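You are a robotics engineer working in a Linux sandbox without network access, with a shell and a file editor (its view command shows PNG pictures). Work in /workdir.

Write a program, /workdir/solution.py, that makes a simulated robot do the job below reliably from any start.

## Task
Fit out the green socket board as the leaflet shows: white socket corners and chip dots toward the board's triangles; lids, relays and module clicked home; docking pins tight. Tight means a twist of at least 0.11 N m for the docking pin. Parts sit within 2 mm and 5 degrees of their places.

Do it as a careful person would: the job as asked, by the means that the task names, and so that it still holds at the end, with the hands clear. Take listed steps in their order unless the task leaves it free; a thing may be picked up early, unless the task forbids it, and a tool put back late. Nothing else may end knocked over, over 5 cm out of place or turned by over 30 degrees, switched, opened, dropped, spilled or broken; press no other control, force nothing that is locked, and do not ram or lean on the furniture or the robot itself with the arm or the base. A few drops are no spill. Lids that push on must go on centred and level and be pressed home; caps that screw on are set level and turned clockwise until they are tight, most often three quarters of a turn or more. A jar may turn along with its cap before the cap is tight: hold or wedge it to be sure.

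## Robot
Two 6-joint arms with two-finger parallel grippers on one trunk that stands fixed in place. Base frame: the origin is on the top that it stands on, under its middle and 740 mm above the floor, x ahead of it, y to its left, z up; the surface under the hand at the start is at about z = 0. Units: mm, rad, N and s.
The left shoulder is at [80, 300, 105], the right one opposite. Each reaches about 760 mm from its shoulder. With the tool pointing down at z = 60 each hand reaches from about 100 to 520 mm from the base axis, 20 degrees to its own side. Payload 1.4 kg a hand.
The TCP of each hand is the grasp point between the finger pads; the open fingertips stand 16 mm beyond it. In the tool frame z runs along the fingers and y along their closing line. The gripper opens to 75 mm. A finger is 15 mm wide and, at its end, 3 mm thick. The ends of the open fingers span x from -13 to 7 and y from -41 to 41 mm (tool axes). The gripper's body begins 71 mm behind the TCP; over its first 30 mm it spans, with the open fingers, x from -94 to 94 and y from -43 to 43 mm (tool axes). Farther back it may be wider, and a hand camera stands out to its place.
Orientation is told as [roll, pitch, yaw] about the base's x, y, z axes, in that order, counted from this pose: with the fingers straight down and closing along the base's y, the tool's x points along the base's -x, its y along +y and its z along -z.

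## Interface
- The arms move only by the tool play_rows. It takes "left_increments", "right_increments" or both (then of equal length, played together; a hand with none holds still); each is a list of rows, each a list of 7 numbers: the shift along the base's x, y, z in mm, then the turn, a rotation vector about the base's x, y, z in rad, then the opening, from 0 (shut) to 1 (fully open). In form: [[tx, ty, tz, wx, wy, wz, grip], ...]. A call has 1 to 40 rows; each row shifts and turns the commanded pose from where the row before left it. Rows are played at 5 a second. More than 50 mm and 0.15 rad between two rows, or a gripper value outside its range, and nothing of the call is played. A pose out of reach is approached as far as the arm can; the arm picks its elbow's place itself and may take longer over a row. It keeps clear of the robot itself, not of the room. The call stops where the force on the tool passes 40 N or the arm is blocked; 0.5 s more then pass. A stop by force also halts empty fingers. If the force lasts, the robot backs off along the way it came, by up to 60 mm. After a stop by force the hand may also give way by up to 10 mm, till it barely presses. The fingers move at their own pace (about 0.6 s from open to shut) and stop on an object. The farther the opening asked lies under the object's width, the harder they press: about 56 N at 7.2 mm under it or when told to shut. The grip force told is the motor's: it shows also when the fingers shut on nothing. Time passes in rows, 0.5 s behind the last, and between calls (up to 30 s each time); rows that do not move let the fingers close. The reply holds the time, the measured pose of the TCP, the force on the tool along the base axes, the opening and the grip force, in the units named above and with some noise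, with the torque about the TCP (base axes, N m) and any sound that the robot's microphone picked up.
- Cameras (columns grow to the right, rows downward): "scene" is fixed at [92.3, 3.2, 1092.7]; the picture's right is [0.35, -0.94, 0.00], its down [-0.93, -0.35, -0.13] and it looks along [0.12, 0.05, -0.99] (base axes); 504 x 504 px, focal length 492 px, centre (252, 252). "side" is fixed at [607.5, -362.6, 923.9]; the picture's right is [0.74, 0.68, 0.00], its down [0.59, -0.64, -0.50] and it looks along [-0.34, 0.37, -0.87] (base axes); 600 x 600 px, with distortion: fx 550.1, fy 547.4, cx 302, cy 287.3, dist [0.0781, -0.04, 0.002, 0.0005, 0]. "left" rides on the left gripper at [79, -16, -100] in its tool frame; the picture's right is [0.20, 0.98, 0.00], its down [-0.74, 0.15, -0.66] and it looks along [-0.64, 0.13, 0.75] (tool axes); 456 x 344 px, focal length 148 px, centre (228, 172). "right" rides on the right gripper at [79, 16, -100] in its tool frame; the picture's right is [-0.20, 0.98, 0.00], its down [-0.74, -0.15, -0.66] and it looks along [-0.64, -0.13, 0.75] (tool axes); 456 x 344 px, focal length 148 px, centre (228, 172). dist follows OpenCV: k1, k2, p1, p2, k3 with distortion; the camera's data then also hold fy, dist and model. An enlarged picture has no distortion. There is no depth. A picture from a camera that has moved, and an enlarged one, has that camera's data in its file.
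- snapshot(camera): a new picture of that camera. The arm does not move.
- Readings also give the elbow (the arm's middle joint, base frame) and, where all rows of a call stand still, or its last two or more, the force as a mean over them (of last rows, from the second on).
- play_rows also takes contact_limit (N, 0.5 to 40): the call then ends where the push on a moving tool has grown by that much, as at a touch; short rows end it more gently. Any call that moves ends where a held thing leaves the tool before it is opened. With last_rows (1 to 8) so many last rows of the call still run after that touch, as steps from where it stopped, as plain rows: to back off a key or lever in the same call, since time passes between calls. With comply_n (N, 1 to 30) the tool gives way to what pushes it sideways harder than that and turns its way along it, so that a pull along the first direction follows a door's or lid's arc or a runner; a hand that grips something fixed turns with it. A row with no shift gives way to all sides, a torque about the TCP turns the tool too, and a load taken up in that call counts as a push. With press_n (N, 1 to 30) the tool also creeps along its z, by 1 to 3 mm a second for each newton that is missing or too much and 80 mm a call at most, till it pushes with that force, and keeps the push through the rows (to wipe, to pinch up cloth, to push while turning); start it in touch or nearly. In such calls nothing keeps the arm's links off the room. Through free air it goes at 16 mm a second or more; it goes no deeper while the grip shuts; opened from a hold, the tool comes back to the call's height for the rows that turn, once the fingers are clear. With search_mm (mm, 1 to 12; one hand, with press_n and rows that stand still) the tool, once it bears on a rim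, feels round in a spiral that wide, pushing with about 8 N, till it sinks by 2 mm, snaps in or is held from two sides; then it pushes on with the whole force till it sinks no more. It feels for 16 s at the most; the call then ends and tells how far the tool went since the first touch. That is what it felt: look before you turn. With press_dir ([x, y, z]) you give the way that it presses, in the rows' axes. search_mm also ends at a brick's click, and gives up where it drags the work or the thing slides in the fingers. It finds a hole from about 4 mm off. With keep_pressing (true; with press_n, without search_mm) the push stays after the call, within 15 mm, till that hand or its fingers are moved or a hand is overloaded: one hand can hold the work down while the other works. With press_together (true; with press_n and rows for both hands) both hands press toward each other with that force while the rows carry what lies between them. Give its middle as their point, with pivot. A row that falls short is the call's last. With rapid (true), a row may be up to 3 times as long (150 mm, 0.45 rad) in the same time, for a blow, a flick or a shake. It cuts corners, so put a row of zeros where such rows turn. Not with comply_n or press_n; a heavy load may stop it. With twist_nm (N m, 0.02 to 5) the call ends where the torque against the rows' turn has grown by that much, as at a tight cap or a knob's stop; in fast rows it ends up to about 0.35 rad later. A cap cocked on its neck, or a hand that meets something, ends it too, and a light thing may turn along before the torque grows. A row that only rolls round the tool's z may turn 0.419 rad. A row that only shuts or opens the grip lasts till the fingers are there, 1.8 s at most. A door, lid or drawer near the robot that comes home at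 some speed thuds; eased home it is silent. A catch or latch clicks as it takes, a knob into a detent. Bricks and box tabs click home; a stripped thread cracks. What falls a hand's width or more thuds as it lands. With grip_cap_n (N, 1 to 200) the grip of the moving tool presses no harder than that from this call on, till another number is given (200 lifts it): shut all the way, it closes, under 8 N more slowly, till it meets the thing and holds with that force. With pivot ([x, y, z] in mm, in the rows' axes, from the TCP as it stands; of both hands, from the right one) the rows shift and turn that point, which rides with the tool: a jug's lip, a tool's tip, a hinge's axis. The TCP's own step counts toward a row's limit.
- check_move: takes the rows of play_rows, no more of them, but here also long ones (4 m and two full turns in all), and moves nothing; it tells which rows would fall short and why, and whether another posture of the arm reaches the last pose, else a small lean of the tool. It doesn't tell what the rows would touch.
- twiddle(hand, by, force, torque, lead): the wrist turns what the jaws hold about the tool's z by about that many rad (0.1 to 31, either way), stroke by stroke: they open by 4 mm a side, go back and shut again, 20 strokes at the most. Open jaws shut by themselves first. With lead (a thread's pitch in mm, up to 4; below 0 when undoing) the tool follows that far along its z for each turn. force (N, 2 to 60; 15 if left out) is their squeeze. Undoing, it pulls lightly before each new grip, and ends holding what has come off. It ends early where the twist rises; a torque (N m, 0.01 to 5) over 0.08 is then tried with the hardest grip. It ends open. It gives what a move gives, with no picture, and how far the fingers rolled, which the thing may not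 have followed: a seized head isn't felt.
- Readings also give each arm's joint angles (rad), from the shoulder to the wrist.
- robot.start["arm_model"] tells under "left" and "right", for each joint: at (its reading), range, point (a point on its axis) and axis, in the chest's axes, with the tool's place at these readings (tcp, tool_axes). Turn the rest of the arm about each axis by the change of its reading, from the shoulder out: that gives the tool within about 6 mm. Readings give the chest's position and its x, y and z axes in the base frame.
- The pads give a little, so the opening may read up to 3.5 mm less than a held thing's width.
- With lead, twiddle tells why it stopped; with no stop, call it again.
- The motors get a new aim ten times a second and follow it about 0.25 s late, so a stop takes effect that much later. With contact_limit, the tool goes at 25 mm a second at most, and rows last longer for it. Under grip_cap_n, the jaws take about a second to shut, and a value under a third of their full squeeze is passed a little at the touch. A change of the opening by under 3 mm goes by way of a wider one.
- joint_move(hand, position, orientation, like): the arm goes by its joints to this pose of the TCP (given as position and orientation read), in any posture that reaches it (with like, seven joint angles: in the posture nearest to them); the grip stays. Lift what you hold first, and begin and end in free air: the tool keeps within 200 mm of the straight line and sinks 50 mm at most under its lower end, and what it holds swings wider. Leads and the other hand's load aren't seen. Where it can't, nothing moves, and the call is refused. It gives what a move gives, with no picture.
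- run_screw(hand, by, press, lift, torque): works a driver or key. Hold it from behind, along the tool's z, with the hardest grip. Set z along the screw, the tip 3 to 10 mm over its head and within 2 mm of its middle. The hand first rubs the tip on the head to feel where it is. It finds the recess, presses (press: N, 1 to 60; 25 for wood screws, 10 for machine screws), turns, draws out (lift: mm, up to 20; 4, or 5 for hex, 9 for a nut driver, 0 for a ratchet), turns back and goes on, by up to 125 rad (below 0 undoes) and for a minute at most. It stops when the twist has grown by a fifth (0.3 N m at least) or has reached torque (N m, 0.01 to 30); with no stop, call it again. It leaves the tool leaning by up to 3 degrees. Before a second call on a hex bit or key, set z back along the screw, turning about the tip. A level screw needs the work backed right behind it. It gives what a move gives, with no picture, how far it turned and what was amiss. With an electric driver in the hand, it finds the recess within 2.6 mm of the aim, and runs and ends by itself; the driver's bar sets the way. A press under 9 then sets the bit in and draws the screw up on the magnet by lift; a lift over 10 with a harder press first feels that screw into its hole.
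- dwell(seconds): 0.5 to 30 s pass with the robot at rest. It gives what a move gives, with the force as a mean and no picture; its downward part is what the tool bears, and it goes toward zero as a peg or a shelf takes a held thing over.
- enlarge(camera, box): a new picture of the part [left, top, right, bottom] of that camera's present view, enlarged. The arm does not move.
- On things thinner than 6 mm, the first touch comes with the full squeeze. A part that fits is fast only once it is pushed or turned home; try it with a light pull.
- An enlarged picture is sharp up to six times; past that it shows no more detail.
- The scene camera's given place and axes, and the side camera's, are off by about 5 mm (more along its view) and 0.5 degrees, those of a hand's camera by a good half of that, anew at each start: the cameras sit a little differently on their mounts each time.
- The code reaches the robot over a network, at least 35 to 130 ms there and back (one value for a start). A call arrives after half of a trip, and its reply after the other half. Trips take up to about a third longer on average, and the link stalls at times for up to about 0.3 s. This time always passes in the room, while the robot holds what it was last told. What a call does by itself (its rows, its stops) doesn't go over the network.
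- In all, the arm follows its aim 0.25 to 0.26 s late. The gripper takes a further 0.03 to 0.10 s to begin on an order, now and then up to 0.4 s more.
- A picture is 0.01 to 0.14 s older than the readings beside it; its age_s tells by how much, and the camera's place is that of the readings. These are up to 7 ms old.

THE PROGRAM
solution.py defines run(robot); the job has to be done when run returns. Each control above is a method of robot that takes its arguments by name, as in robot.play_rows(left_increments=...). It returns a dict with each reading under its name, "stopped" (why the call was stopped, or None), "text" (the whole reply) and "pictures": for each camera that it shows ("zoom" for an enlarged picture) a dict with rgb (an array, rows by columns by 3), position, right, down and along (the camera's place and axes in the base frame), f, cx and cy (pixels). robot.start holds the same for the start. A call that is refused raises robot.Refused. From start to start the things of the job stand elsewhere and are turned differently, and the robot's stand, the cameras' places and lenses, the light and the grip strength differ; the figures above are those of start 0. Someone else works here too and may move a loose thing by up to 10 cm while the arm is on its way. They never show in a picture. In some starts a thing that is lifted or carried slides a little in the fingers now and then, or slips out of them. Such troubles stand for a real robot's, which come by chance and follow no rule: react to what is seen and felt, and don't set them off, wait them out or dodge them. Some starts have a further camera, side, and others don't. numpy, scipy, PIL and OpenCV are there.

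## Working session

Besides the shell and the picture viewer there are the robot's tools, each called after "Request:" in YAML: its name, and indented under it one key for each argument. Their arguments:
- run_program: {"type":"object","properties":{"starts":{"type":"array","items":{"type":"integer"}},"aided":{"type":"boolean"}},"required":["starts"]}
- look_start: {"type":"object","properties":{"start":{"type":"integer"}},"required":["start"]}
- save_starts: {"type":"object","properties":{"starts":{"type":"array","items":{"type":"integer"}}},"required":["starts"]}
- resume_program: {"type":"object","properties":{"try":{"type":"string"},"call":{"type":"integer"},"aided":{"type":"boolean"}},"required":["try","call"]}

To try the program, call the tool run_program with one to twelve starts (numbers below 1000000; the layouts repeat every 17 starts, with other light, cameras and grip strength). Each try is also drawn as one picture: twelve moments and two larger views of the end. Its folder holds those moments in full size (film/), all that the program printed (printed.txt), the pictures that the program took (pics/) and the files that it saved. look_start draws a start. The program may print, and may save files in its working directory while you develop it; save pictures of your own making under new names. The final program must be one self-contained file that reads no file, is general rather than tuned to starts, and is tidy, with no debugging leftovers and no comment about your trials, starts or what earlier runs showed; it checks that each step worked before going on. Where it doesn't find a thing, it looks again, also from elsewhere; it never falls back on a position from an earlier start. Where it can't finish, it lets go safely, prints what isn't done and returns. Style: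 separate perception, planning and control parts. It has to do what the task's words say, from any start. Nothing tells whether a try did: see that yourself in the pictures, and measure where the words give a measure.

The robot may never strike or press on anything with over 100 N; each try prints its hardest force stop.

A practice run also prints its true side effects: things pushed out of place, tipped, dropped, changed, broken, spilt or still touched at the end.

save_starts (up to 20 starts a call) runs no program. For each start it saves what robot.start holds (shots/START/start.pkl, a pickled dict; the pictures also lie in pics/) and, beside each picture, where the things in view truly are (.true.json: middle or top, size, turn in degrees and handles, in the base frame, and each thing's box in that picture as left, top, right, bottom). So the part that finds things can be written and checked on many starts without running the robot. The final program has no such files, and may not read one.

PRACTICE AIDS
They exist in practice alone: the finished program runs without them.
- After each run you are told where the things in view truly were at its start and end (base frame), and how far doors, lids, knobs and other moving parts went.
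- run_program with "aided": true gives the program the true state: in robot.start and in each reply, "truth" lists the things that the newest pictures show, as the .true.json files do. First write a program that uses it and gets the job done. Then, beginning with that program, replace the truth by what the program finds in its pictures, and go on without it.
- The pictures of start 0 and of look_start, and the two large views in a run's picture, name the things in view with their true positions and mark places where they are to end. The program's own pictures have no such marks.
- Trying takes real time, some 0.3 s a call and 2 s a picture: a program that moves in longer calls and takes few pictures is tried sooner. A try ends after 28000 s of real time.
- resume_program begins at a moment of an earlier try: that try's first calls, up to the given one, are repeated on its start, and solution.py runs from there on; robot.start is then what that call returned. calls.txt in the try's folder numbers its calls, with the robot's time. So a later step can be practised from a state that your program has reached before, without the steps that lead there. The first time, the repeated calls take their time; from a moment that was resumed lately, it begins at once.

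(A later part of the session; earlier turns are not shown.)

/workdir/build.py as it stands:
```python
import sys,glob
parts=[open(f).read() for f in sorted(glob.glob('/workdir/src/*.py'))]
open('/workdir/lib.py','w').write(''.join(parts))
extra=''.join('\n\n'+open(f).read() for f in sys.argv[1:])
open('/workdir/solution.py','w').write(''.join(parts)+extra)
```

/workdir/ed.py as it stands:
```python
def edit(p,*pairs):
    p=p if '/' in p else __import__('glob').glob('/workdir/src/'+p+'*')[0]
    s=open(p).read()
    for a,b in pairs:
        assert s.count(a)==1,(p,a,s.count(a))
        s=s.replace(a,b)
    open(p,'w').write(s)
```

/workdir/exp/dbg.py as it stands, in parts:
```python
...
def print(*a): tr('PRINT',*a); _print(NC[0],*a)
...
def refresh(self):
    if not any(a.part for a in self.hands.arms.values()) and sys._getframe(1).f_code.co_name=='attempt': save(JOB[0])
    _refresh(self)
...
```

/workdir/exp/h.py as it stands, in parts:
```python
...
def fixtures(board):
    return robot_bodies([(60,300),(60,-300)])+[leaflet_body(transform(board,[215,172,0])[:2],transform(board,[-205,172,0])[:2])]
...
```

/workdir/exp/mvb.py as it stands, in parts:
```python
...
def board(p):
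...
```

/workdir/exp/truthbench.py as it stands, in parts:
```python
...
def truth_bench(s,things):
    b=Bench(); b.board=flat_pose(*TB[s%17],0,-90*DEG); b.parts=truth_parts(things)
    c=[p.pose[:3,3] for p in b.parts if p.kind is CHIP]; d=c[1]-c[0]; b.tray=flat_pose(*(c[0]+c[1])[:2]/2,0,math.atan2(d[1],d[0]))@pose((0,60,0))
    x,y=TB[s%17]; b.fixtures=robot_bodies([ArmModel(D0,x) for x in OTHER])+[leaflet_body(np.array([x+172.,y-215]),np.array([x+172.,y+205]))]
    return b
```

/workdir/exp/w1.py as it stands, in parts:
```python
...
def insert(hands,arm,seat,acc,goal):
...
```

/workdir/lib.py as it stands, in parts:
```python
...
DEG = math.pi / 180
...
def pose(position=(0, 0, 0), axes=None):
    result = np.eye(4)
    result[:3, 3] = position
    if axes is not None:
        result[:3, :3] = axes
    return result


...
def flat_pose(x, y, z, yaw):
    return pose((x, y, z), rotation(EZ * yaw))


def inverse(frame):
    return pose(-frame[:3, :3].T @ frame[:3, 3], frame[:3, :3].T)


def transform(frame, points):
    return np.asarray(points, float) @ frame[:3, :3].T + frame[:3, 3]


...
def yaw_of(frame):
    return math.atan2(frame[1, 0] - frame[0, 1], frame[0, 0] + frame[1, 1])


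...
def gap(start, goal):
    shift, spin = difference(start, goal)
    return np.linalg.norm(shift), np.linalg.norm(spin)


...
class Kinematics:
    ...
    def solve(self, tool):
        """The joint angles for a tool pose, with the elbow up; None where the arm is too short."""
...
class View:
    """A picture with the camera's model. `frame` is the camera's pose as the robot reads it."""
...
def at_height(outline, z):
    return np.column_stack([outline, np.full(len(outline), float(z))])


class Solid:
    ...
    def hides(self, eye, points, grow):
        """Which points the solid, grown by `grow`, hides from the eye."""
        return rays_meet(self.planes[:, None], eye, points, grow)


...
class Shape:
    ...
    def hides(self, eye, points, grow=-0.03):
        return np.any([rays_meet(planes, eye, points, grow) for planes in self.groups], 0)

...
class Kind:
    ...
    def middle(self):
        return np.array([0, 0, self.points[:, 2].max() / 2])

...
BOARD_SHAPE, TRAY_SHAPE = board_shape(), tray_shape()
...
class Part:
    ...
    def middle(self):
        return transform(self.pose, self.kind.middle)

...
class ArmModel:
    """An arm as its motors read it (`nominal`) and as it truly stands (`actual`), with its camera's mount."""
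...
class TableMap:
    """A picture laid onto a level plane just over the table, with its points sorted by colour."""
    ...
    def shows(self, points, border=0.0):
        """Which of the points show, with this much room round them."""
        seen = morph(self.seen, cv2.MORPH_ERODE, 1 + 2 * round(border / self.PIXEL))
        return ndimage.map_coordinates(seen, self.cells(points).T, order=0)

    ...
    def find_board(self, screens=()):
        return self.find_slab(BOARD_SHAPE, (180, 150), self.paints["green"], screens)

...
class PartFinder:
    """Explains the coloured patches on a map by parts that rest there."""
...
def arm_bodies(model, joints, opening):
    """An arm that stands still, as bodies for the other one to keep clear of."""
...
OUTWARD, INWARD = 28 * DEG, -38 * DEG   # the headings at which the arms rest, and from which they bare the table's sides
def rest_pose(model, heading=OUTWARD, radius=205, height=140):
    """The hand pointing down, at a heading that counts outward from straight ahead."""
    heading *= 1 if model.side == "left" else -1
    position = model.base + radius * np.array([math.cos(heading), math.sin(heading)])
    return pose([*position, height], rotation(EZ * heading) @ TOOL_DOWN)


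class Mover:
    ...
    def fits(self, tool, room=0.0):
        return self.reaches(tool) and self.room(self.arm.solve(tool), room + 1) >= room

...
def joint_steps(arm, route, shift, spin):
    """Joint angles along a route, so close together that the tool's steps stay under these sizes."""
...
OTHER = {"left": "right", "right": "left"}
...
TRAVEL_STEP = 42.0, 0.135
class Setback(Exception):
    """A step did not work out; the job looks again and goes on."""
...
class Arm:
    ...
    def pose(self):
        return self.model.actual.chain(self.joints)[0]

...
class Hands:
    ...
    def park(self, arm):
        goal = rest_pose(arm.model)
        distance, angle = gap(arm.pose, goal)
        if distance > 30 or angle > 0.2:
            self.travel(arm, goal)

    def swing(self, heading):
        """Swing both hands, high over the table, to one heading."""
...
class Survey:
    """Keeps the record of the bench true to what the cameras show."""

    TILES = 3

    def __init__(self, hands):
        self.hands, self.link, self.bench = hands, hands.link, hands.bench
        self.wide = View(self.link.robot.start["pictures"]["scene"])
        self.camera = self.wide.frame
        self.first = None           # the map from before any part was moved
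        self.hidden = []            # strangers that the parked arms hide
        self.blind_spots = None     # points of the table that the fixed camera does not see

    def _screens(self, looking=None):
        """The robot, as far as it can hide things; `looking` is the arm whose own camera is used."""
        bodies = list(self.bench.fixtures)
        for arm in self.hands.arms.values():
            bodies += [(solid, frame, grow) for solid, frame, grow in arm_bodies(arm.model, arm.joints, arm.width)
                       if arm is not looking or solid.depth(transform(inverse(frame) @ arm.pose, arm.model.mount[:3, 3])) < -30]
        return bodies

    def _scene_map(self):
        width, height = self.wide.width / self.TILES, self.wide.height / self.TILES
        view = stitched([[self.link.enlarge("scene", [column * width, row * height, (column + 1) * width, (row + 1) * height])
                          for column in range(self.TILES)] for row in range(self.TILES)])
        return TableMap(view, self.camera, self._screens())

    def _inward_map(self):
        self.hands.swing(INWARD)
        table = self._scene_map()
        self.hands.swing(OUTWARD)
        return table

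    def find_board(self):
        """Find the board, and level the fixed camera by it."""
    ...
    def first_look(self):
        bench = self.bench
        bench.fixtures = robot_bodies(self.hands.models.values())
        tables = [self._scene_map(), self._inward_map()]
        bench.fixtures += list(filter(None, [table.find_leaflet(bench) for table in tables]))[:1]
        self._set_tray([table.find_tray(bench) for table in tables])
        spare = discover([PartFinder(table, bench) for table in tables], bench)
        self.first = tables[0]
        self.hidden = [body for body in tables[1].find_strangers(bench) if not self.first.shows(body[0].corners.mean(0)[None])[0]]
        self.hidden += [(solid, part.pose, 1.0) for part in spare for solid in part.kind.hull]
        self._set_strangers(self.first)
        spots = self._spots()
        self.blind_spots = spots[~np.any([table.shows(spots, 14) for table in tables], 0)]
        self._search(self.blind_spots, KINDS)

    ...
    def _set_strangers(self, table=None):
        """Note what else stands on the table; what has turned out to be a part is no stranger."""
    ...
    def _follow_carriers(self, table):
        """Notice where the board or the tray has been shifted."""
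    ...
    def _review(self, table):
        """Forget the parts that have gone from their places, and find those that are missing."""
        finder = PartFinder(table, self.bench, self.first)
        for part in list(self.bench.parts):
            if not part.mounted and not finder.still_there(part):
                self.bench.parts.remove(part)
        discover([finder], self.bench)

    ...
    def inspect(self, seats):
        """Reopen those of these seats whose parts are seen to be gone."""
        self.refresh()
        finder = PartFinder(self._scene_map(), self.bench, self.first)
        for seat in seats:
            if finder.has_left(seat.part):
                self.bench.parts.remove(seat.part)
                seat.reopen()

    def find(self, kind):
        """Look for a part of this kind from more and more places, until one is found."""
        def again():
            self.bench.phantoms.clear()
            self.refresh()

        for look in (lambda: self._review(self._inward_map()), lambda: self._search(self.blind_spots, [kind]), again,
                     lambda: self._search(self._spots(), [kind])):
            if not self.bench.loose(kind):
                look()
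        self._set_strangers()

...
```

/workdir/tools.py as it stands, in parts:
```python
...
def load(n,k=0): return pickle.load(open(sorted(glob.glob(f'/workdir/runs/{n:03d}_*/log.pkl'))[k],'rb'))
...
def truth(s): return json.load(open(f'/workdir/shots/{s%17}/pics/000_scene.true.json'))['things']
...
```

```bash
cd /workdir && cat exp/b38.py exp/dbg.py && ls runs/025_start38 runs/025_start38/pics | head -60 && cat exp/s1.py exp/plan3.py
```

```text
from tools import *
import json,sys
d=sys.argv[1]; n0=int(sys.argv[2])
def pic(n):
    p=json.load(open(f'{d}/pics/{n:03d}_zoom.json')); p['rgb']=np.array(Image.open(f'{d}/pics/{n:03d}_zoom.png').convert('RGB')); return p

v=stitched([[pic(n0+3*r+c) for c in range(3)] for r in range(3)])
D=pickle.load(open(f"shots/{d.split(chr(116))[-1]}/start.pkl","rb")); M=[ArmModel(D,s) for s in OTHER]; import time; t0=time.time()
t=TableMap(v,v.frame,[b for m in M for b in arm_bodies(m,m.actual.solve(rest_pose(m)),75)])
sheet([cv2.resize(v.rgb,(700,700)),cv2.resize((t.paints['green']*255).astype(np.uint8)[::-1,::-1],None,fx=.7,fy=.7)],n=2)
print([len(c)*t.PIXEL**2 for c in t.patches(morph(t.paints['green'],cv2.MORPH_CLOSE,7),1000)])
f=t.find_board(); print(f.pose[:3,3],yaw_of(f.pose)/DEG,f.support,f.length,time.time()-t0)
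# ---- dev trace (appended by build.py) ----
import time,os,sys,pickle,traceback,functools
from PIL import Image
_T=open('trace.txt','w',buffering=1); NC=[0]; T0=time.time(); DEPTH=[0]; JOB=[None]
def tr(*a): _T.write(f'{NC[0]:4d} '+' '*DEPTH[0]+' '.join(map(str,a))+'\n')
def f1(x,n=1): return '['+' '.join(f'{v:.{n}f}' for v in np.ravel(x))+']'
def dd(a,b): s,r=difference(a,b); return f1(s,1)+f1(r/DEG,1)
_print=print
def print(*a): tr('PRINT',*a); _print(NC[0],*a)
class Cap(Exception): pass
_call=Link.call; LOOK=[None,[]]
def flush():
    if LOOK[0] is not None and LOOK[1]:
        view,cam,n=LOOK[0]; im=cv2.resize(view.rgb,None,fx=1.5,fy=1.5,interpolation=cv2.INTER_CUBIC)
        for k,(tag,shape,place,scr) in enumerate(LOOK[1]):
            o=Outline(view,cam,shape,place,scr)
            for u in np.round((o.pixels+.5)*1.5-.5).astype(int): im[max(0,u[1]):u[1]+2,max(0,u[0]):u[0]+1]=[(255,0,255),(255,255,0),(0,255,255)][k%3]
        Image.fromarray(im).save(f'o{n:04d}_{LOOK[1][0][0]}.jpg',quality=82)
    LOOK[0]=None; LOOK[1]=[]
def call(self,control,**a):
    NC[0]+=1
    if NC[0]>CFG.get('cap',2300): tr('CAP'); raise Cap()
    r=_call(self,control,**a)
    if control=='play_rows':
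        x={k:v for k,v in r.items() if not k.startswith(('left_','right_','chest')) and 'joints allow' not in k and k not in('t','stopped','text','pictures','truth')}
        if r['stopped'] or x: tr('  !!',r['stopped'] or '',x or '')
    return r
Link.call=call
_look=Arm.look
def look(self,*a):
    flush(); v,c=_look(self,*a); LOOK[0]=(v,c,NC[0]); return v,c
Arm.look=look
def _fit(name,shape,scr,guess):
    f=globals()[name]
    @functools.wraps(f)
    def g(*a,**k):
        r=f(*a,**k)
        if r is not None and LOOK[0] is not None and sys._getframe(1).f_code.co_name not in('fit_resting','fit_held','fit_board','find_slab','recognise'):
            LOOK[1].append((name[-5:].strip('_'),shape(a),r.pose,scr(a))); tr(f'  {name} {r.support:.2f} len {r.length:.0f}',dd(guess(a),r.pose) if guess else nearest_axis(r.pose[2,:3]))
        return r
    globals()[name]=g
_fit('fit_resting',lambda a:a[0].shape,lambda a:a[4],lambda a:a[1])
_fit('recognise',lambda a:a[0].shape,lambda a:a[4],None)
_fit('fit_held',lambda a:a[0].shape,lambda a:a[5],lambda a:a[2]@a[1])
_fit('fit_seated',lambda a:a[0].shape,lambda a:a[4],lambda a:a[1])
_fit('fit_board',lambda a:BOARD_SHAPE,lambda a:a[3],lambda a:a[0])
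_fit('search_shape',lambda a:a[0],lambda a:a[6] if len(a)>6 else [],lambda a:a[1])
def show(x):
    if isinstance(x,Access): return f'Acc({x.side} w{x.grasp.width} gap{(x.opening-x.grasp.width)/2:.0f} lean{math.degrees(math.acos(min(1,-x.tool[2,2]))):.0f} at{f1(x.place[:3,3],0)} c{x.cost:.1f}{" mounts"*x.mounts})'
    if isinstance(x,Handover): return f'Handover(w{x.grasp.width} c{x.cost:.1f})'
    if isinstance(x,Part): return f'{x.kind.name}{f1(x.middle,0)}{"" if x.up==UP else x.up}'
    if isinstance(x,(Seat,Kind)): return x.name
    if isinstance(x,Arm): return x.side
    if isinstance(x,Step): return f'{x.seats[0].kind.name} tries {x.tries} failed {len(x.failed)}'
    if isinstance(x,(list,tuple)): return '('+', '.join(map(show,x))+')'
    if isinstance(x,np.ndarray): return f1(x[:3,3] if x.shape==(4,4) else x) if x.size<=16 else f'{len(x)} pts'
    if isinstance(x,float): return f'{x:.2f}'
    return str(x) if isinstance(x,(bool,int,str,type(None),np.bool_)) else ''
def watch(cls,*names,after=None,quiet=False):
    for name in names:
        def make(f,name):
            def g(self,*a,**k):
                t=time.process_time()
                if not quiet: tr(name,*map(show,a)); DEPTH[0]+=1
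                try: r=f(self,*a,**k)
                except Setback as e: tr('SETBACK',e); raise
                finally: DEPTH[0]-=not quiet
                t=time.process_time()-t
                if quiet or after or (r is not None and show(r)) or t>8: tr('=',name,show(r),after(self,a,r) if after else '',f'cpu {t:.0f}s' if t>3 else '')
                return r
            return g
        setattr(cls,name,make(getattr(cls,name),name))
def force(arm): return f'F{f1(arm.reading("contact_force"),0)} w{arm.width}'
watch(Job,'choose','attempt'); watch(Handling,'pick','set_down','hand_over'); watch(Mounting,'mount','_insert'); watch(Survey,'_look_at')
watch(Mounting,'_measure',quiet=True,after=lambda s,a,r:'OFF '+dd(r,a[0].held_pose)+' '+force(a[0]))
watch(Mounting,'_click_home','_slide_home','_comes_free',quiet=True,after=lambda s,a,r:f're {a[0].range_error:.1f} '+force(a[0]))
watch(Arm,'press',quiet=True,after=lambda s,a,r:force(s))
_lg=Arm.let_go
def let_go(self,o):
    f=sys._getframe(1)
    if f.f_code.co_name=='mount':
        M=f.f_locals['self']; h=self.hold; g=M._measure(self,f.f_locals['place']); s_,r=difference(g,self.held_pose); al=unit(self.sight*[1,1,0])
        tr(f'SEATED {self.part.kind.name} along {s_@al:.1f} across {s_@np.cross(EZ,al):.1f} h {s_[2]:.1f} re {self.range_error:.1f} sz {self.sight[2]:.2f}',f1(r/DEG),force(self)); self.hold=h
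    return _lg(self,o)
Arm.let_go=let_go
_al=Hands.allows
def allows(self,tools):
    n=NC[0]; r=_al(self,tools)
    if not r and NC[0]>n: tr('refused',{s:f1(p[-1][:3,3],0) for s,p in tools.items()})
    return r
Hands.allows=allows
watch(Arm,'take',quiet=True,after=lambda s,a,r:force(s))
watch(Screwing,'_stroke',quiet=True,after=lambda s,a,r:f'tq {a[0].reading("wrist_torque")[2]} '+force(a[0])); watch(Screwing,'_sight',quiet=True)
def drawmap(t,bench,name):
    im=(np.exp(t.logarithms)).clip(0,255).astype(np.uint8).copy(); im[~t.seen]=im[~t.seen]//3+np.array([50,0,50],np.uint8)
    for bodies,c in ((bench.bodies(strangers=False),(255,255,0)),(bench.strangers,(255,0,255))):
        for solid,f,g in bodies:
            P=transform(f,solid.corners); P=P[P[:,2]<P[:,2].min()+1] if c[1]==0 else P
            cv2.polylines(im,[cv2.convexHull(np.round(t.cells(P)[:,::-1]).astype(np.int32))],True,c,1)
    Image.fromarray(im[::-1,::-1]).save(name,quality=85)
_discover=discover
def discover(finders,bench):
    n=len(bench.parts); r=_discover(finders,bench)
    if len(bench.parts)>n: tr('found',*map(show,bench.parts[n:]),'| missing',[k.name for k in KINDS if bench.missing(k)>0],'spare',len(r))
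    elif any(bench.missing(k)>0 for k in KINDS): tr('missing',[k.name for k in KINDS if bench.missing(k)>0])
    for k,F in enumerate(finders): drawmap(F.table,bench,f'm{NC[0]:04d}_{k}.jpg')
    return r
_still=PartFinder.still_there
def still(self,p):
    r=_still(self,p)
    if not r: tr('GONE',show(p))
    return r
PartFinder.still_there=still
watch(PartFinder,'has_left',quiet=True,after=lambda s,a,r:show(a[0])+' %.2f %.2f'%(s.paint(a[0].kind)[s.table.cover([(a[0].kind.core,a[0].pose,0.)])].mean(),s.fit(a[0].kind,a[0].pose,s.screens(a[0].middle,[a[0]])).support))
_hp=has_paint
def has_paint(*a):
    r=_hp(*a)
    if not r: tr('NO PAINT')
    return r
watch(Bench,'move_board',quiet=True,after=lambda s,a,r:f1(s.board[:2,3]))
def save(job):
    b,h,S=job.bench,job.hands,job.survey; first=S.first
    small=type('M',(),{})
    D=dict(nc=NC[0],start=START[0],board=b.board,tray=b.tray,fixtures=b.fixtures,strangers=b.strangers,hidden=S.hidden,blind=S.blind_spots,camera=S.camera,
      parts=[(KINDS.index(p.kind),p.pose,p.doubt,p.mounted) for p in b.parts],seats=[[b.parts.index(s.part) if s.part else None for s in st] for st in job.leaflet],
      arms={s:(a.model.errors,a.opening) for s,a in h.arms.items()})
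    for k in ('fixtures','strangers','hidden'): D[k]=[(so.corners.reshape(2,-1,3),f,g) for so,f,g in D[k]]
    if not os.path.exists('first.pkl'): pickle.dump((first.logarithms.astype(np.float16),first.seen),open('first.pkl','wb'))
    if len(glob.glob('state*.pkl')): D['start']=None
    pickle.dump(D,open(f'state{NC[0]}.pkl','wb')); tr('STATE',NC[0],'t',h.link.readings['t'],'real %.0f cpu %.0f'%(time.time()-T0,time.process_time()))
import glob; START=[None]
_refresh=Survey.refresh
def refresh(self):
    if not any(a.part for a in self.hands.arms.values()) and sys._getframe(1).f_code.co_name=='attempt': save(JOB[0])
    _refresh(self)
Survey.refresh=refresh
def load(robot,path):
    D=pickle.load(open(path,'rb')); d=os.path.dirname(path); now=robot.start
    START[0]=next(x for x in (pickle.load(open(p,'rb'))['start'] for p in glob.glob(d+'/state*.pkl')) if x)
    class R: start=START[0]
    job=Job(R); job.hands.link.robot=robot; job.hands.link.readings=now if 'left_position' in now else robot.dwell(seconds=.5); b,S=job.bench,job.survey; NC[0]=D['nc']
    for k in ('fixtures','strangers','hidden'): D[k]=[(Solid('',*c),f,g) for c,f,g in D[k]]
    b.board,b.tray,b.fixtures,b.strangers,S.hidden,S.blind_spots,S.camera=[D[k] for k in('board','tray','fixtures','strangers','hidden','blind','camera')]
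    b.parts=[Part(KINDS[k],*x) for k,*x in D['parts']]; S.first=type('M',(),{})(); S.first.logarithms,S.first.seen=pickle.load(open(d+'/first.pkl','rb'))
    for st,ix in zip(job.leaflet,D['seats']):
        for s,i in zip(st,ix): s.part=None if i is None else b.parts[i]
    for s,a in job.hands.arms.items(): a.model.set_errors(D['arms'][s][0]); a.opening=D['arms'][s][1]
    job.prepare=lambda:None
    return job
CFG={}
if os.path.exists('/workdir/cfg.py'): exec(open('/workdir/cfg.py').read())
def run(robot):
    if robot.start.get('t',0)>1 or 'arm_model' not in robot.start: job=load(robot,CFG['state'])
    else: START[0]=robot.start; job=Job(robot)
    JOB[0]=job
    if 'skip' in CFG: job.leaflet=[st for k,st in enumerate(job.leaflet) if k not in CFG['skip']]
    if 'hook' in CFG: CFG['hook'](job)
    try: job.run()
    except Cap: _print('CAPPED')
    except BaseException: tr(traceback.format_exc()); raise
    finally: flush(); _print('calls',NC[0],'t',job.hands.link.readings['t'],'real %.0f cpu %.0f'%(time.time()-T0,time.process_time()))
runs/025_start38:
calls.txt
film
film.png
pics
printed.txt
solution.py
trace.txt

runs/025_start38/pics:
000_left.json
000_left.png
000_right.json
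000_right.png
000_scene.json
000_scene.png
000_side.json
000_side.png
002_zoom.json
002_zoom.png
003_zoom.json
003_zoom.png
004_zoom.json
004_zoom.png
005_zoom.json
005_zoom.png
006_zoom.json
006_zoom.png
007_zoom.json
007_zoom.png
008_zoom.json
008_zoom.png
009_zoom.json
009_zoom.png
010_zoom.json
010_zoom.png
013_zoom.json
013_zoom.png
014_zoom.json
014_zoom.png
015_zoom.json
015_zoom.png
016_zoom.json
016_zoom.png
017_zoom.json
017_zoom.png
018_zoom.json
018_zoom.png
019_zoom.json
019_zoom.png
020_zoom.json
020_zoom.png
021_zoom.json
021_zoom.png
023_zoom.json
023_zoom.png
024_zoom.json
024_zoom.png
025_zoom.json
025_zoom.png
from tools import *
import sys,time
exec(open('exp/truthbench.py').read())
def scene(s,k):
    l=survey_log(s)[k]; p=l['pic']; h=p['rgb'].shape[0]//3
    return stitched([[{**p,'rgb':p['rgb'][r*h:(r+1)*h,c*h:(c+1)*h]} for c in range(3)] for r in range(3)]),l['q']
def draw(t,bench):
    im=np.zeros(t.seen.shape+(3,),np.uint8); im[t.seen]=(70,90,110)
    for n,c in dict(grey=(190,190,190),brown=(150,90,30),orange=(255,140,0),red=(255,0,0),blue=(0,0,255),green=(0,140,0),black=(10,10,10)).items(): im[t.paints[n]]=c
    im[~t.seen]=(60,30,60)
    for bodies,c in ((bench.bodies(strangers=False),(255,255,0)),(bench.strangers,(255,0,255))):
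        for solid,f,g in bodies:
            P=transform(f,solid.corners); P=P[P[:,2]<P[:,2].min()+1] if c[1]==0 else P
            cv2.polylines(im,[cv2.convexHull(np.round(t.cells(P)[:,::-1]).astype(np.int32))],True,c,1)
    return im[::-1,::-1]
def survey(s,verbose=True):
    st=pickle.load(open(f'shots/{s}/start.pkl','rb')); models=[ArmModel(st,x) for x in('left','right')]
    b=Bench(); b.rejected=[]; b.fixtures=robot_bodies(models); maps=[]; cam=None; t0=time.time()
    for k in (1,0):
        v,q=scene(s,k); scr=[(so,f,g+4) for m,j in zip(models,q) for so,f,g in arm_bodies(m,j,75)]+b.fixtures[:]
        if cam is None:
            f=TableMap(v,v.frame,scr).find_board(); b.board=flat_pose(*TB[s],0,-90*DEG); cam=b.board@inverse(f.pose)@v.frame
        maps.append(TableMap(v,cam,scr))
    lf=next((l for t in maps for l in [t.find_leaflet(b)] if l),None)
    if lf: b.fixtures.append(lf)
    fs=[f for t in maps for f in [t.find_tray(b)] if f]
    if fs: f=max(fs,key=lambda f:f.evidence); b.tray=flat_pose(*f.pose[:2,3],0,yaw_of(f.pose))
    t1=time.time()
    fs_=[PartFinder(t,b) for t in maps]; discover(fs_,b); b.finders=fs_
    for p in b.parts:
        c=max((x for F in fs_ for x in F.explained.values() if x and x.kind is p.kind and np.linalg.norm(x.fit.pose[:3,3]-p.pose[:3,3])<.01),key=lambda x:x.score); p.score=c.score,c.fit.support
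    b.rejected=[(x.kind.name,x.score,x.fit.pose[:3,3]) for F in fs_ for x in F.explained.values() if x and all(np.linalg.norm(transform(x.fit.pose,x.kind.middle)-p.middle)>15 for p in b.parts)]
    b.strangers=[x for t in maps for x in t.find_strangers(b)]
    T=truth_bench(s,truth(s)); out=[]
    for p in T.parts:
        c=[q for q in b.parts if q.kind is p.kind and np.linalg.norm(q.middle-p.middle)<12]
        if not c: out.append(f'MISS {p.kind.name} {p.middle.round()}'); continue
        q=c[0]; d=np.linalg.norm(q.middle-p.middle); same=abs(q.pose[2,:3]@p.pose[2,:3])>.9 and (p.up!=UP or q.up==UP)
        ya=wrap(yaw_of(q.pose)-yaw_of(p.pose),2*math.pi/p.kind.turns)/DEG if p.up==UP and p.kind is not PIN else 0
        if d>3 or not same or abs(ya)>4: out.append(f'{p.kind.name} d{d:.1f} same{same} yaw{ya:.0f}')
    for q in b.parts:
        if not any(q.kind is p.kind and np.linalg.norm(q.middle-p.middle)<12 for p in T.parts): out.append(f'FALSE {q.kind.name} {q.middle.round()} {np.round(q.score,2)}')
    if verbose: print(s,'%.0f+%.0fs'%(t1-t0,time.time()-t1),'leaf',lf and (lf[1][:2,3].round(),round(np.ptp(lf[0].corners[:,1]))),'tray',b.tray is not None and (round(gap(b.tray,T.tray)[0],1),round(f.support,2)),len(b.strangers),out,flush=True)
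    return b,maps
if __name__=='__main__':
    ims=[]; SC={}; RJ={}
    for s in map(int,sys.argv[1:]):
        b,maps=survey(s); ims.append(draw(maps[0],b))
        for p in b.parts: SC.setdefault(p.kind.name,[]).append(p.score)
        for p in b.rejected: RJ.setdefault(p[0],[]).append((round(p[1],2),s,*p[2].round().astype(int).tolist()))
        pickle.dump(dict(board=b.board,tray=b.tray,parts=[(KINDS.index(p.kind),p.pose) for p in b.parts],fixtures=b.fixtures,strangers=b.strangers),open(f'/tmp/bench{s}.pkl','wb'))
    for k in SC: print(k,'score',np.percentile(np.array(SC[k])[:,0],[0,10,50]).round(2),'support',np.percentile(np.array(SC[k])[:,1],[0,50]).round(2),'rejected',[tuple(map(float,x)) for x in sorted(RJ.get(k,[]))[-3:]])
    sheet(ims[:4],n=2,name=f'/tmp/s{sys.argv[1]}.png')
from tools import *
import sys,time
exec(open('exp/truthbench.py').read())
M={x:ArmModel(D0,x) for x in('left','right')}
def allows(tools):
    for side,ts in tools.items():
        for T in ts:
            r=np.linalg.norm(T[:2,3]-M[side].base); lean=-T[:2,2]@unit(T[:2,3]-M[side].base)
            if r<135-80*max(lean,0)+60*max(-lean,0) or np.linalg.norm(T[:2,3])<100: return False
    return True
def solve(b,part,seat,log):
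    for hop in range(4):
        for sl in (0,1.5):
            P=Planner(b,M,allows,part,seat,sl); pk=P.pick()
            if pk: break
        if not pk: log.append('NONE'); return False
        log.append(f'{pk.side[0]}{"*"*(sl>0)}({pk.cost:.1f} lean{math.degrees(math.acos(-pk.tool[2,2])):.0f} gap{(pk.opening-pk.grasp.width)/2:.0f})'); side,g=pk.side,pk.grasp
        while True:
            st=Planner(b,M,allows,part,seat,1.0).onward(side,g)
            if st is None: log.append('STUCK'); return False
            if isinstance(st,Handover): side,g=OTHER[side],st.grasp; log.append('hand')
            elif st.mounts: log.append(f'mount(lean{math.degrees(math.acos(-st.tool[2,2])):.0f} gap{(st.opening-g.width)/2:.0f})'); return True
            else: part.pose=st.place; log.append(f'stage{st.place[:2,3].round()}{nearest_axis(st.place[2,:3])}'); break
    return False
for s in map(int,sys.argv[1:]):
    b=truth_bench(s,truth(s)); t00=time.time()
    for step in leaflet_steps():
        left=list(step)
        while left:
            t0=time.time(); parts=b.loose(left[0].kind)
            C={(i,j):(lambda x:x.cost if x else 20)(Planner(b,M,allows,p,q).straight()) for i,p in enumerate(parts) for j,q in enumerate(left)}
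            i,j=min(C,key=lambda k:(C[k]+C.get((1-k[0],1-k[1]),0),C[k])); part,seat=parts[i],left.pop(j); log=[]; at=part.middle.round()
            ok=solve(b,part,seat,log); part.pose=b.board@seat.place; part.mounted=True; part.doubt=0
            if len(log)>2 or not ok or time.time()-t0>8 or '*' in log[0]: print(s,part.kind.name,at[:2],' '.join(log),'%.0fs'%(time.time()-t0),flush=True)
    print(s,'total %.0fs'%(time.time()-t00),flush=True)
```

View /workdir/shots/38/pics/000_scene.png

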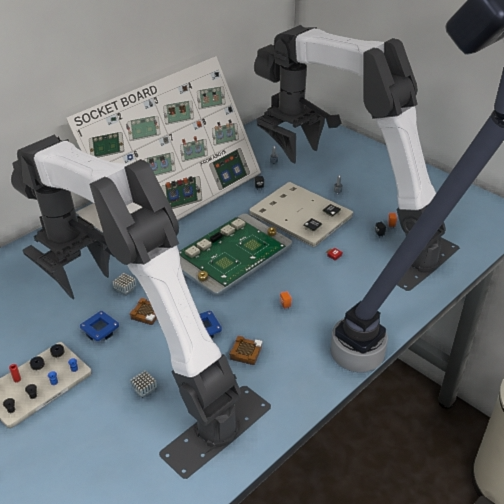

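```bash
cd /workdir && cat > exp/c38.py <<'E'
from tools import *
import glob
P=[]
for s in range(77):
    D=pickle.load(open(f'shots/{s}/start.pkl','rb')); P.append([s,*np.round(D['pictures']['scene']['position']),D['pictures']['scene']['f']])
P=np.array(P); print(np.percentile(P[:,1:],[0,2,5,50,95,98,100],axis=0).round())
print(P[np.abs(P[:,1:3]-np.median(P[:,1:3],0)).max(1)>120])
D=pickle.load(open("shots/38/start.pkl","rb")); M=[ArmModel(D,s) for s in OTHER]; v=View(D['pictures']['scene'])
B=at_height(np.array(list(itertools.product(range(240,441,20),range(-200,201,20)))),20)
T=at_height(np.array([p for p in itertools.product(range(60,541,30),range(-440,441,30))]),20)
for r in (205,260,320):
  for h in (-38,-20,0,15,28,40,60,80):
    m=M[0]; bs=arm_bodies(m,m.actual.solve(rest_pose(m,h*DEG,r)),75)
    f=lambda Q:np.any([s.hides(transform(inverse(fr),v.frame[:3,3]),transform(inverse(fr),Q),g) for s,fr,g in bs],0).mean()
    print(r,h,'%.2f %.2f'%(f(B),f(T)),end=' | ')
  print()
E
./py exp/c38.py
```

```text
[[-464. -333.  963.  408.]
 [-239. -296.  996.  436.]
 [-145. -208. 1011.  444.]
 [  38.  -28. 1052.  503.]
 [ 533.  217. 1402.  692.]
 [ 574.  252. 1411.  692.]
 [ 624.  760. 1431.  692.]]
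[[ 1.000e+00  3.360e+02 -6.400e+01  1.086e+03  4.896e+02]
 [ 2.000e+00 -7.500e+01  2.110e+02  1.399e+03  6.823e+02]
 [ 3.000e+00 -2.800e+01  2.400e+02  1.035e+03  4.992e+02]
 [ 4.000e+00  5.910e+02  3.400e+01  1.431e+03  6.677e+02]
 [ 6.000e+00 -1.320e+02 -4.300e+01  1.024e+03  5.477e+02]
 [ 8.000e+00  1.800e+01  1.370e+02  1.010e+03  5.449e+02]
 [ 9.000e+00 -9.900e+01  3.400e+01  1.041e+03  6.857e+02]
 [ 1.100e+01 -1.380e+02 -3.330e+02  1.344e+03  6.130e+02]
 [ 1.400e+01 -1.730e+02 -1.800e+02  1.381e+03  6.924e+02]
 [ 1.500e+01 -8.300e+01 -6.000e+00  9.940e+02  5.079e+02]
 [ 1.600e+01  6.240e+02  1.300e+01  1.412e+03  6.924e+02]
 [ 1.900e+01 -4.600e+01  1.580e+02  1.049e+03  4.913e+02]
 [ 2.000e+01  5.000e+01  2.610e+02  1.044e+03  4.854e+02]
 [ 2.100e+01  5.290e+02 -2.900e+01  1.085e+03  4.790e+02]
 [ 2.800e+01  4.520e+02 -2.860e+02  1.408e+03  5.972e+02]
 [ 3.100e+01 -6.700e+01  1.120e+02  1.036e+03  5.735e+02]
 [ 3.300e+01  4.770e+02 -1.760e+02  1.050e+03  4.899e+02]
 [ 3.600e+01 -1.360e+02  1.480e+02  1.021e+03  5.171e+02]
 [ 3.700e+01  1.060e+02  1.360e+02  1.087e+03  4.494e+02]
 [ 3.800e+01 -4.640e+02  7.600e+02  9.630e+02  6.924e+02]
 [ 4.100e+01  5.400e+01 -1.610e+02  1.025e+03  4.772e+02]
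 [ 4.500e+01 -7.200e+01 -3.060e+02  1.372e+03  6.233e+02]
 [ 4.600e+01  8.000e+00  1.270e+02  1.028e+03  5.367e+02]
 [ 4.800e+01 -2.080e+02 -2.780e+02  1.357e+03  6.924e+02]
 [ 5.200e+01  3.820e+02 -9.200e+01  1.079e+03  5.065e+02]
 [ 5.400e+01  9.800e+01  2.440e+02  1.057e+03  4.870e+02]
 [ 5.500e+01  5.500e+02 -2.800e+01  1.078e+03  4.800e+02]
 [ 5.700e+01 -1.360e+02  3.600e+01  1.023e+03  5.699e+02]
 [ 6.200e+01  3.780e+02  6.000e+01  1.088e+03  4.544e+02]
 [ 6.300e+01  3.300e+01  1.260e+02  1.034e+03  5.368e+02]
 [ 6.500e+01 -2.720e+02 -1.900e+02  1.345e+03  6.924e+02]
 [ 6.700e+01  4.520e+02 -1.620e+02  1.061e+03  4.910e+02]
 [ 7.000e+01 -7.400e+01  1.960e+02  1.401e+03  6.885e+02]
 [ 7.100e+01  9.600e+01  1.950e+02  1.072e+03  4.607e+02]
 [ 7.200e+01  5.590e+02  4.400e+01  1.072e+03  4.562e+02]
 [ 7.600e+01  1.020e+02  1.950e+02  1.011e+03  5.001e+02]]
205 -38 0.79 0.30 | 205 -20 0.84 0.33 | 205 0 0.84 0.37 | 205 15 0.84 0.42 | 205 28 0.84 0.46 | 205 40 0.84 0.47 | 205 60 0.84 0.48 | 205 80 0.84 0.51 | 
260 -38 0.71 0.28 | 260 -20 0.68 0.29 | 260 0 0.61 0.30 | 260 15 0.56 0.33 | 260 28 0.56 0.35 | 260 40 0.55 0.36 | 260 60 0.57 0.37 | 260 80 0.60 0.41 | 
320 -38 0.61 0.26 | 320 -20 0.50 0.24 | 320 0 0.41 0.23 | 320 15 0.33 0.25 | 320 28 0.29 0.25 | 320 40 0.26 0.26 | 320 60 0.25 0.29 | 320 80 0.30 0.32 | 
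```

```bash
cd /workdir && grep -n "OUTWARD\|INWARD\|rest_pose\|swing" src/*.py exp/dbg.py exp/cu.py exp/d43.py | cut -c1-190
```

```text
src/62_routes.py:13:OUTWARD, INWARD = 28 * DEG, -38 * DEG   # the headings at which the arms rest, and from which they bare the table's sides
src/62_routes.py:16:def rest_pose(model, heading=OUTWARD, radius=205, height=140):
src/62_routes.py:90:                swing = self.arm.solve(rest_pose(self.model, heading))[0]
src/62_routes.py:91:                middle[1:1] = [np.append(swing, joints[1:]) for joints in middle]
src/66_planner.py:55:        self.clutters = {OTHER[side]: Clutter(bodies + arm_bodies(model, model.actual.solve(rest_pose(model)), 75))
src/66_planner.py:239:        for x, swing, lean, bank in itertools.product((220, 280), (0, -30, 30, -60, 60), (0, 25, 50), (0, -25, 25)):
src/66_planner.py:240:            axes = rotation(EZ * swing * DEG) @ rotation(-EY * lean * DEG) @ rotation(EX * bank * DEG) @ level
src/66_planner.py:246:                options.append((abs(swing) / 200 + lean / 200 + abs(bank) / 100 - 3 * margin, place))
src/72_hands.py:49:            via = rest_pose(arm.model, np.clip(heading, -45 * DEG, 45 * DEG), 240)
src/72_hands.py:67:        goal = rest_pose(arm.model)
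src/72_hands.py:72:    def swing(self, heading):
src/72_hands.py:74:        steps = {side: joint_steps(arm.model.nominal, [arm.joints, arm.model.actual.solve(rest_pose(arm.model, heading))], *TRAVEL_STEP)
src/72_hands.py:124:        self.hands.travel(self.arm, rest_pose(self.model), self.bodies)
src/74_survey.py:35:        self.hands.swing(INWARD)
src/74_survey.py:37:        self.hands.swing(OUTWARD)
src/74_survey.py:42:        for heading in (OUTWARD, INWARD, OUTWARD * 1.3):
src/74_survey.py:43:            self.hands.swing(heading)
src/74_survey.py:48:                return self.hands.swing(OUTWARD)
src/74_survey.py:163:        tool = rest_pose(arm.model, heading * DEG, radius, 150) @ turn(EZ, roll * DEG)
```

```bash
cd /workdir && cat > /tmp/e.py <<'E'
import sys; sys.path.insert(0,'/workdir')
from ed import edit
edit('62_',('''OUTWARD, INWARD = 28 * DEG, -38 * DEG   # the headings at which the arms rest, and from which they bare the table's sides


def rest_pose(model, heading=OUTWARD, radius=205, height=140):''','''def rest_pose(model, heading=28 * DEG, radius=205, height=140):'''))
edit('72_',('''    def swing(self, heading):
        """Swing both hands, high over the table, to one heading."""
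        steps = {side: joint_steps(arm.model.nominal, [arm.joints, arm.model.actual.solve(rest_pose(arm.model, heading))], *TRAVEL_STEP)
                 for side, arm in self.arms.items()}
''','''    def swing(self, *stance):
        """Swing both hands, high over the table, to a heading and a radius; without them, to rest."""
        goals = {side: rest_pose(arm.model, *stance) for side, arm in self.arms.items()}
        if all(gap(arm.pose, goals[side])[0] < 35 for side, arm in self.arms.items()):
            return
        steps = {side: joint_steps(arm.model.nominal, [arm.joints, arm.model.actual.solve(goals[side])], *TRAVEL_STEP)
                 for side, arm in self.arms.items()}
'''))
edit('74_',('''    TILES = 3
''','''    TILES = 3
    AT_REST, STRETCHED, INWARD = (), (12 * DEG, 320), (-38 * DEG, 205)  # stances of the arms, which hide different things
'''),
('''        self.first = None           # the map''','''        self.stance = self.AT_REST  # in which the arms leave the board in view
        self.first = None           # the map'''),
('''    def _scene_map(self):
        width, height''','''    def _scene_map(self, stance):
        """A map from the fixed camera, for which the resting arms swing to a stance and back."""
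        self.hands.swing(*stance)
        width, height'''),
('''        return TableMap(view, self.camera, self._screens())

    def _inward_map(self):
        self.hands.swing(INWARD)
        table = self._scene_map()
        self.hands.swing(OUTWARD)
        return table
''','''        table = TableMap(view, self.camera, self._screens())
        self.hands.swing()
        return table
'''),
('''        for heading in (OUTWARD, INWARD, OUTWARD * 1.3):
            self.hands.swing(heading)
            fit = self._scene_map().find_board()
            if fit is not None:
                self.bench.board = flat_pose(*fit.pose[:2, 3], 0, yaw_of(fit.pose))
                self.camera = self.bench.board @ inverse(fit.pose) @ self.camera
                return self.hands.swing(OUTWARD)
        raise Setback("the board is not to be seen")
''','''        fits = {}
        for stance in (self.AT_REST, self.STRETCHED, self.INWARD):
            table = self._scene_map(stance)
            fit = table.find_board()
            if fit is not None:
                fits[stance] = fit
                if table.shows(transform(fit.pose, BOARD_SHAPE.points)).mean() > 0.7:
                    break
        if not fits:
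            raise Setback("the board is not to be seen")
        self.stance, fit = max(fits.items(), key=lambda item: item[1].evidence)
        self.bench.board = flat_pose(*fit.pose[:2, 3], 0, yaw_of(fit.pose))
        self.camera = self.bench.board @ inverse(fit.pose) @ self.camera
'''),
("tables = [self._scene_map(), self._inward_map()]","tables = [self._scene_map(self.stance), self._scene_map(self.INWARD)]"),
('''    def refresh(self):
        for arm in self.hands.arms.values():
            self.hands.park(arm)
        table = self._scene_map()
        self._follow_carriers(table)
        self._review(table)
        self._set_strangers(table)
''','''    def refresh(self):
        """Park the arms and bring the record up to date; returns the map."""
        for arm in self.hands.arms.values():
            self.hands.park(arm)
        table = self._scene_map(self.stance)
        self._follow_carriers(table)
        self._review(table)
        self._set_strangers(table)
        return table
'''),
('''        self.refresh()
        finder = PartFinder(self._scene_map(), self.bench, self.first)
''','''        finder = PartFinder(self.refresh(), self.bench, self.first)
'''),
("self._review(self._inward_map())","self._review(self._scene_map(self.INWARD))"))
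E
python3 /tmp/e.py && python3 build.py exp/dbg.py && (timeout 570 ./py exp/s1.py 0 1 2 3 4 5 6 7 8 > /tmp/s1a.txt 2>&1 & timeout 570 ./py exp/plan3.py 0 8 1 2 5 9 > /tmp/p3.txt 2>&1; wait; cat /tmp/s1a.txt /tmp/p3.txt)
```

```text
0 4+11s leaf (array([548.,  71.]), 421) tray (np.float64(0.9), np.float64(0.78)) 19 ['black relay d5.9 sameFalse yaw0']
1 6+23s leaf (array([549.,  70.]), 422) tray (np.float64(0.5), np.float64(0.9)) 31 ['heat sink d4.3 sameTrue yaw-7']
2 5+9s leaf (array([504.,  39.]), 420) tray (np.float64(1.8), np.float64(0.9)) 26 ['MISS socket [174. 380.   8.]']
3 5+11s leaf (array([550., -31.]), 421) tray (np.float64(1.3), np.float64(0.9)) 15 ['MISS lid [256. 324.   9.]']
4 8+20s leaf (array([540., -91.]), 421) tray (np.float64(0.8), np.float64(0.75)) 12 []
5 5+13s leaf (array([500.,  19.]), 421) tray (np.float64(0.7), np.float64(0.75)) 43 []
6 6+17s leaf (array([545., -34.]), 422) tray (np.float64(1.7), np.float64(0.82)) 33 []
7 6+13s leaf (array([550.,  70.]), 421) tray (np.float64(1.1), np.float64(0.9)) 22 []
8 5+19s leaf (array([550., -81.]), 421) tray (np.float64(2.0), np.float64(0.83)) 12 ['heat sink d1.0 sameTrue yaw-4', 'MISS black relay [ 124. -335.    8.]', 'module d3.5 sameTrue yaw0']
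lid score [0.55 0.59 0.61] support [0.71 0.79] rejected [(-0.04, 6.0, 327.0, 398.0, 18.0), (0.12, 3.0, 269.0, 312.0, 0.0), (0.14, 3.0, 269.0, 322.0, 0.0)]
orange relay score [0.47 0.48 0.54] support [0.62 0.72] rejected [(0.21, 1.0, 269.0, 337.0, 0.0), (0.21, 3.0, 95.0, 176.0, 8.0), (0.28, 2.0, 176.0, 21.0, 0.0)]
socket score [0.32 0.37 0.57] support [0.69 0.75] rejected [(0.04, 7.0, 252.0, 73.0, 0.0), (0.09, 6.0, 218.0, -310.0, 0.0), (0.12, 3.0, 395.0, -463.0, 0.0)]
module score [0.39 0.44 0.55] support [0.63 0.77] rejected []
chip score [0.48 0.48 0.5 ] support [0.73 0.78] rejected [(0.24, 7.0, 555.0, -220.0, 0.0), (0.33, 6.0, 384.0, -372.0, 0.0), (0.46, 1.0, 290.0, 318.0, 0.0)]
black relay score [0.36 0.44 0.48] support [0.6 0.7] rejected [(0.15, 7.0, 512.0, 144.0, 0.0), (0.23, 1.0, 301.0, 314.0, 0.0), (0.45, 8.0, 443.0, 54.0, 0.0)]
heat sink score [0.44 0.53 0.66] support [0.56 0.75] rejected [(0.23, 4.0, 548.0, 488.0, 16.0), (0.24, 4.0, 416.0, -137.0, 16.0), (0.37, 8.0, 479.0, 87.0, 27.0)]
docking pin score [0.17 0.19 0.28] support [0.59 0.64] rejected [(0.34, 4.0, 558.0, 475.0, 10.0), (0.35, 5.0, 259.0, 423.0, 0.0), (0.44, 3.0, 508.0, -274.0, 10.0)]
0 socket [490.  48.] l(9.1 lean24 gap6) stage[195. -90.](0, 0, 1) l(1.2 lean0 gap6) mount(lean0 gap6) 1s
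0 orange relay [ 483. -130.] r(0.9 lean16 gap6) mount(lean16 gap6) 8s
0 black relay [277. -61.] l(13.1 lean16 gap6) hand mount(lean24 gap6) 9s
0 module [ 498. -205.] r(12.2 lean16 gap6) hand mount(lean8 gap6) 2s
0 total 39s
8 black relay [ 124. -335.] NONE 2s
8 module [ 248. -419.] r(16.1 lean8 gap6) hand mount(lean24 gap6) 4s
8 total 23s
1 black relay [ 367. -276.] r(0.6 lean8 gap6) mount(lean8 gap6) 8s
1 module [512. -42.] l(18.9 lean24 gap2) hand mount(lean24 gap6) 5s
1 total 28s
2 module [ 463. -149.] r(18.9 lean8 gap6) stage[195. -60.](0, 1, 0) l(11.5 lean0 gap6) hand mount(lean8 gap6) 36s
2 total 63s
5 socket [114.  38.] l(9.6 lean24 gap6) stage[180.  90.](0, 0, 1) r(1.2 lean8 gap6) mount(lean8 gap6) 1s
5 black relay [ 470. -166.] r(1.2 lean8 gap6) mount(lean8 gap6) 14s
5 black relay [ 179. -280.] r(8.0 lean24 gap6) stage[195. -45.](0, 0, 1) l(0.5 lean0 gap6) mount(lean0 gap6) 11s
5 module [ 380. -117.] r(12.1 lean8 gap6) hand mount(lean8 gap6) 3s
5 total 51s
9 docking pin [ 170. -251.] r(7.6 lean8 gap6) mount(lean8 gap6) 21s
9 black relay [ 595. -244.] NONE 8s
9 module [ 153. -108.] l(11.5 lean0 gap6) hand mount(lean8 gap6) 3s
9 total 54s
```

```bash
cd /workdir && cat exp/truthbench.py && cat > exp/d9.py <<'E'
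from tools import *
import sys,time
exec(open('exp/plan3.py').read().split('for s in map')[0])
s=int(sys.argv[1]); b=truth_bench(s,truth(s))
for p in b.parts: print(p.kind.name,p.middle.round(),p.up,round(yaw_of(p.pose)/DEG))
print(b.board[:2,3],[ (f[:2,3].round(),transform(f,so.corners).min(0).round(),transform(f,so.corners).max(0).round()) for so,f,g in b.fixtures[-1:]])
E
./py exp/d9.py 9
```

```text
TB={0:(365,70),1:(365,70),2:(315,20),3:(365,-30),4:(365,-30),5:(315,20),6:(365,-30),7:(365,70),8:(365,-80),9:(365,-30),10:(365,-30),11:(365,-30),12:(315,-80),13:(365,70),14:(315,-80),15:(365,70),16:(365,70)}
def truth_parts(things):
    K={'test socket':SOCKET,'set-up chip':CHIP,'heat sink':SINK,'socket lid':LID,'docking pin':PIN,'memory module':MODULE}; parts=[]; n=0
    for t in things:
        k=K.get(t['name'])
        if t['name']=='plug-in relay': k=(ORANGE_RELAY,BLACK_RELAY)[n%2]; n+=1
        if k is None: continue
        P=flat_pose(*t['centre'][:2],21 if k is CHIP else 0,t['yaw']*DEG)
        if t['tilt']: P=P@k.resting(Y_UP if k is MODULE or t['foot_top_z'][1]==16 else X_UP)
        parts.append(Part(k,P,1.0))
    return parts
def truth_bench(s,things):
    b=Bench(); b.board=flat_pose(*TB[s%17],0,-90*DEG); b.parts=truth_parts(things)
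    c=[p.pose[:3,3] for p in b.parts if p.kind is CHIP]; d=c[1]-c[0]; b.tray=flat_pose(*(c[0]+c[1])[:2]/2,0,math.atan2(d[1],d[0]))@pose((0,60,0))
    x,y=TB[s%17]; b.fixtures=robot_bodies([ArmModel(D0,x) for x in OTHER])+[leaflet_body(np.array([x+172.,y-215]),np.array([x+172.,y+205]))]
    return b
socket [124. -12.   8.] (0, 0, 1) -129
chip [ 324. -235.   23.] (0, 0, 1) 175
heat sink [517. 313.  13.] (0, 0, 1) 148
socket [245. 178.   8.] (0, 0, 1) -152
chip [ 319. -307.   23.] (0, 0, 1) -95
heat sink [399. 293.  14.] (0, 0, 1) -88
lid [362. 184.   9.] (0, 0, 1) 138
docking pin [ 170. -251.   26.] (0, 0, 1) -15
lid [131. 172.   9.] (0, 0, 1) 40
docking pin [247.  86.  26.] (0, 0, 1) 70
orange relay [ 251. -151.   16.] (0, 0, 1) 24
black relay [ 480. -122.   16.] (0, 0, 1) -100
orange relay [484.  -4.  16.] (0, 0, 1) 28
black relay [ 595. -244.   16.] (0, 0, 1) 58
module [ 153. -108.    6.] (0, 1, 0) -180
[365. -30.] [(array([537., -35.]), array([ 537., -245.,    0.]), array([837., 175., 265.]))]
```

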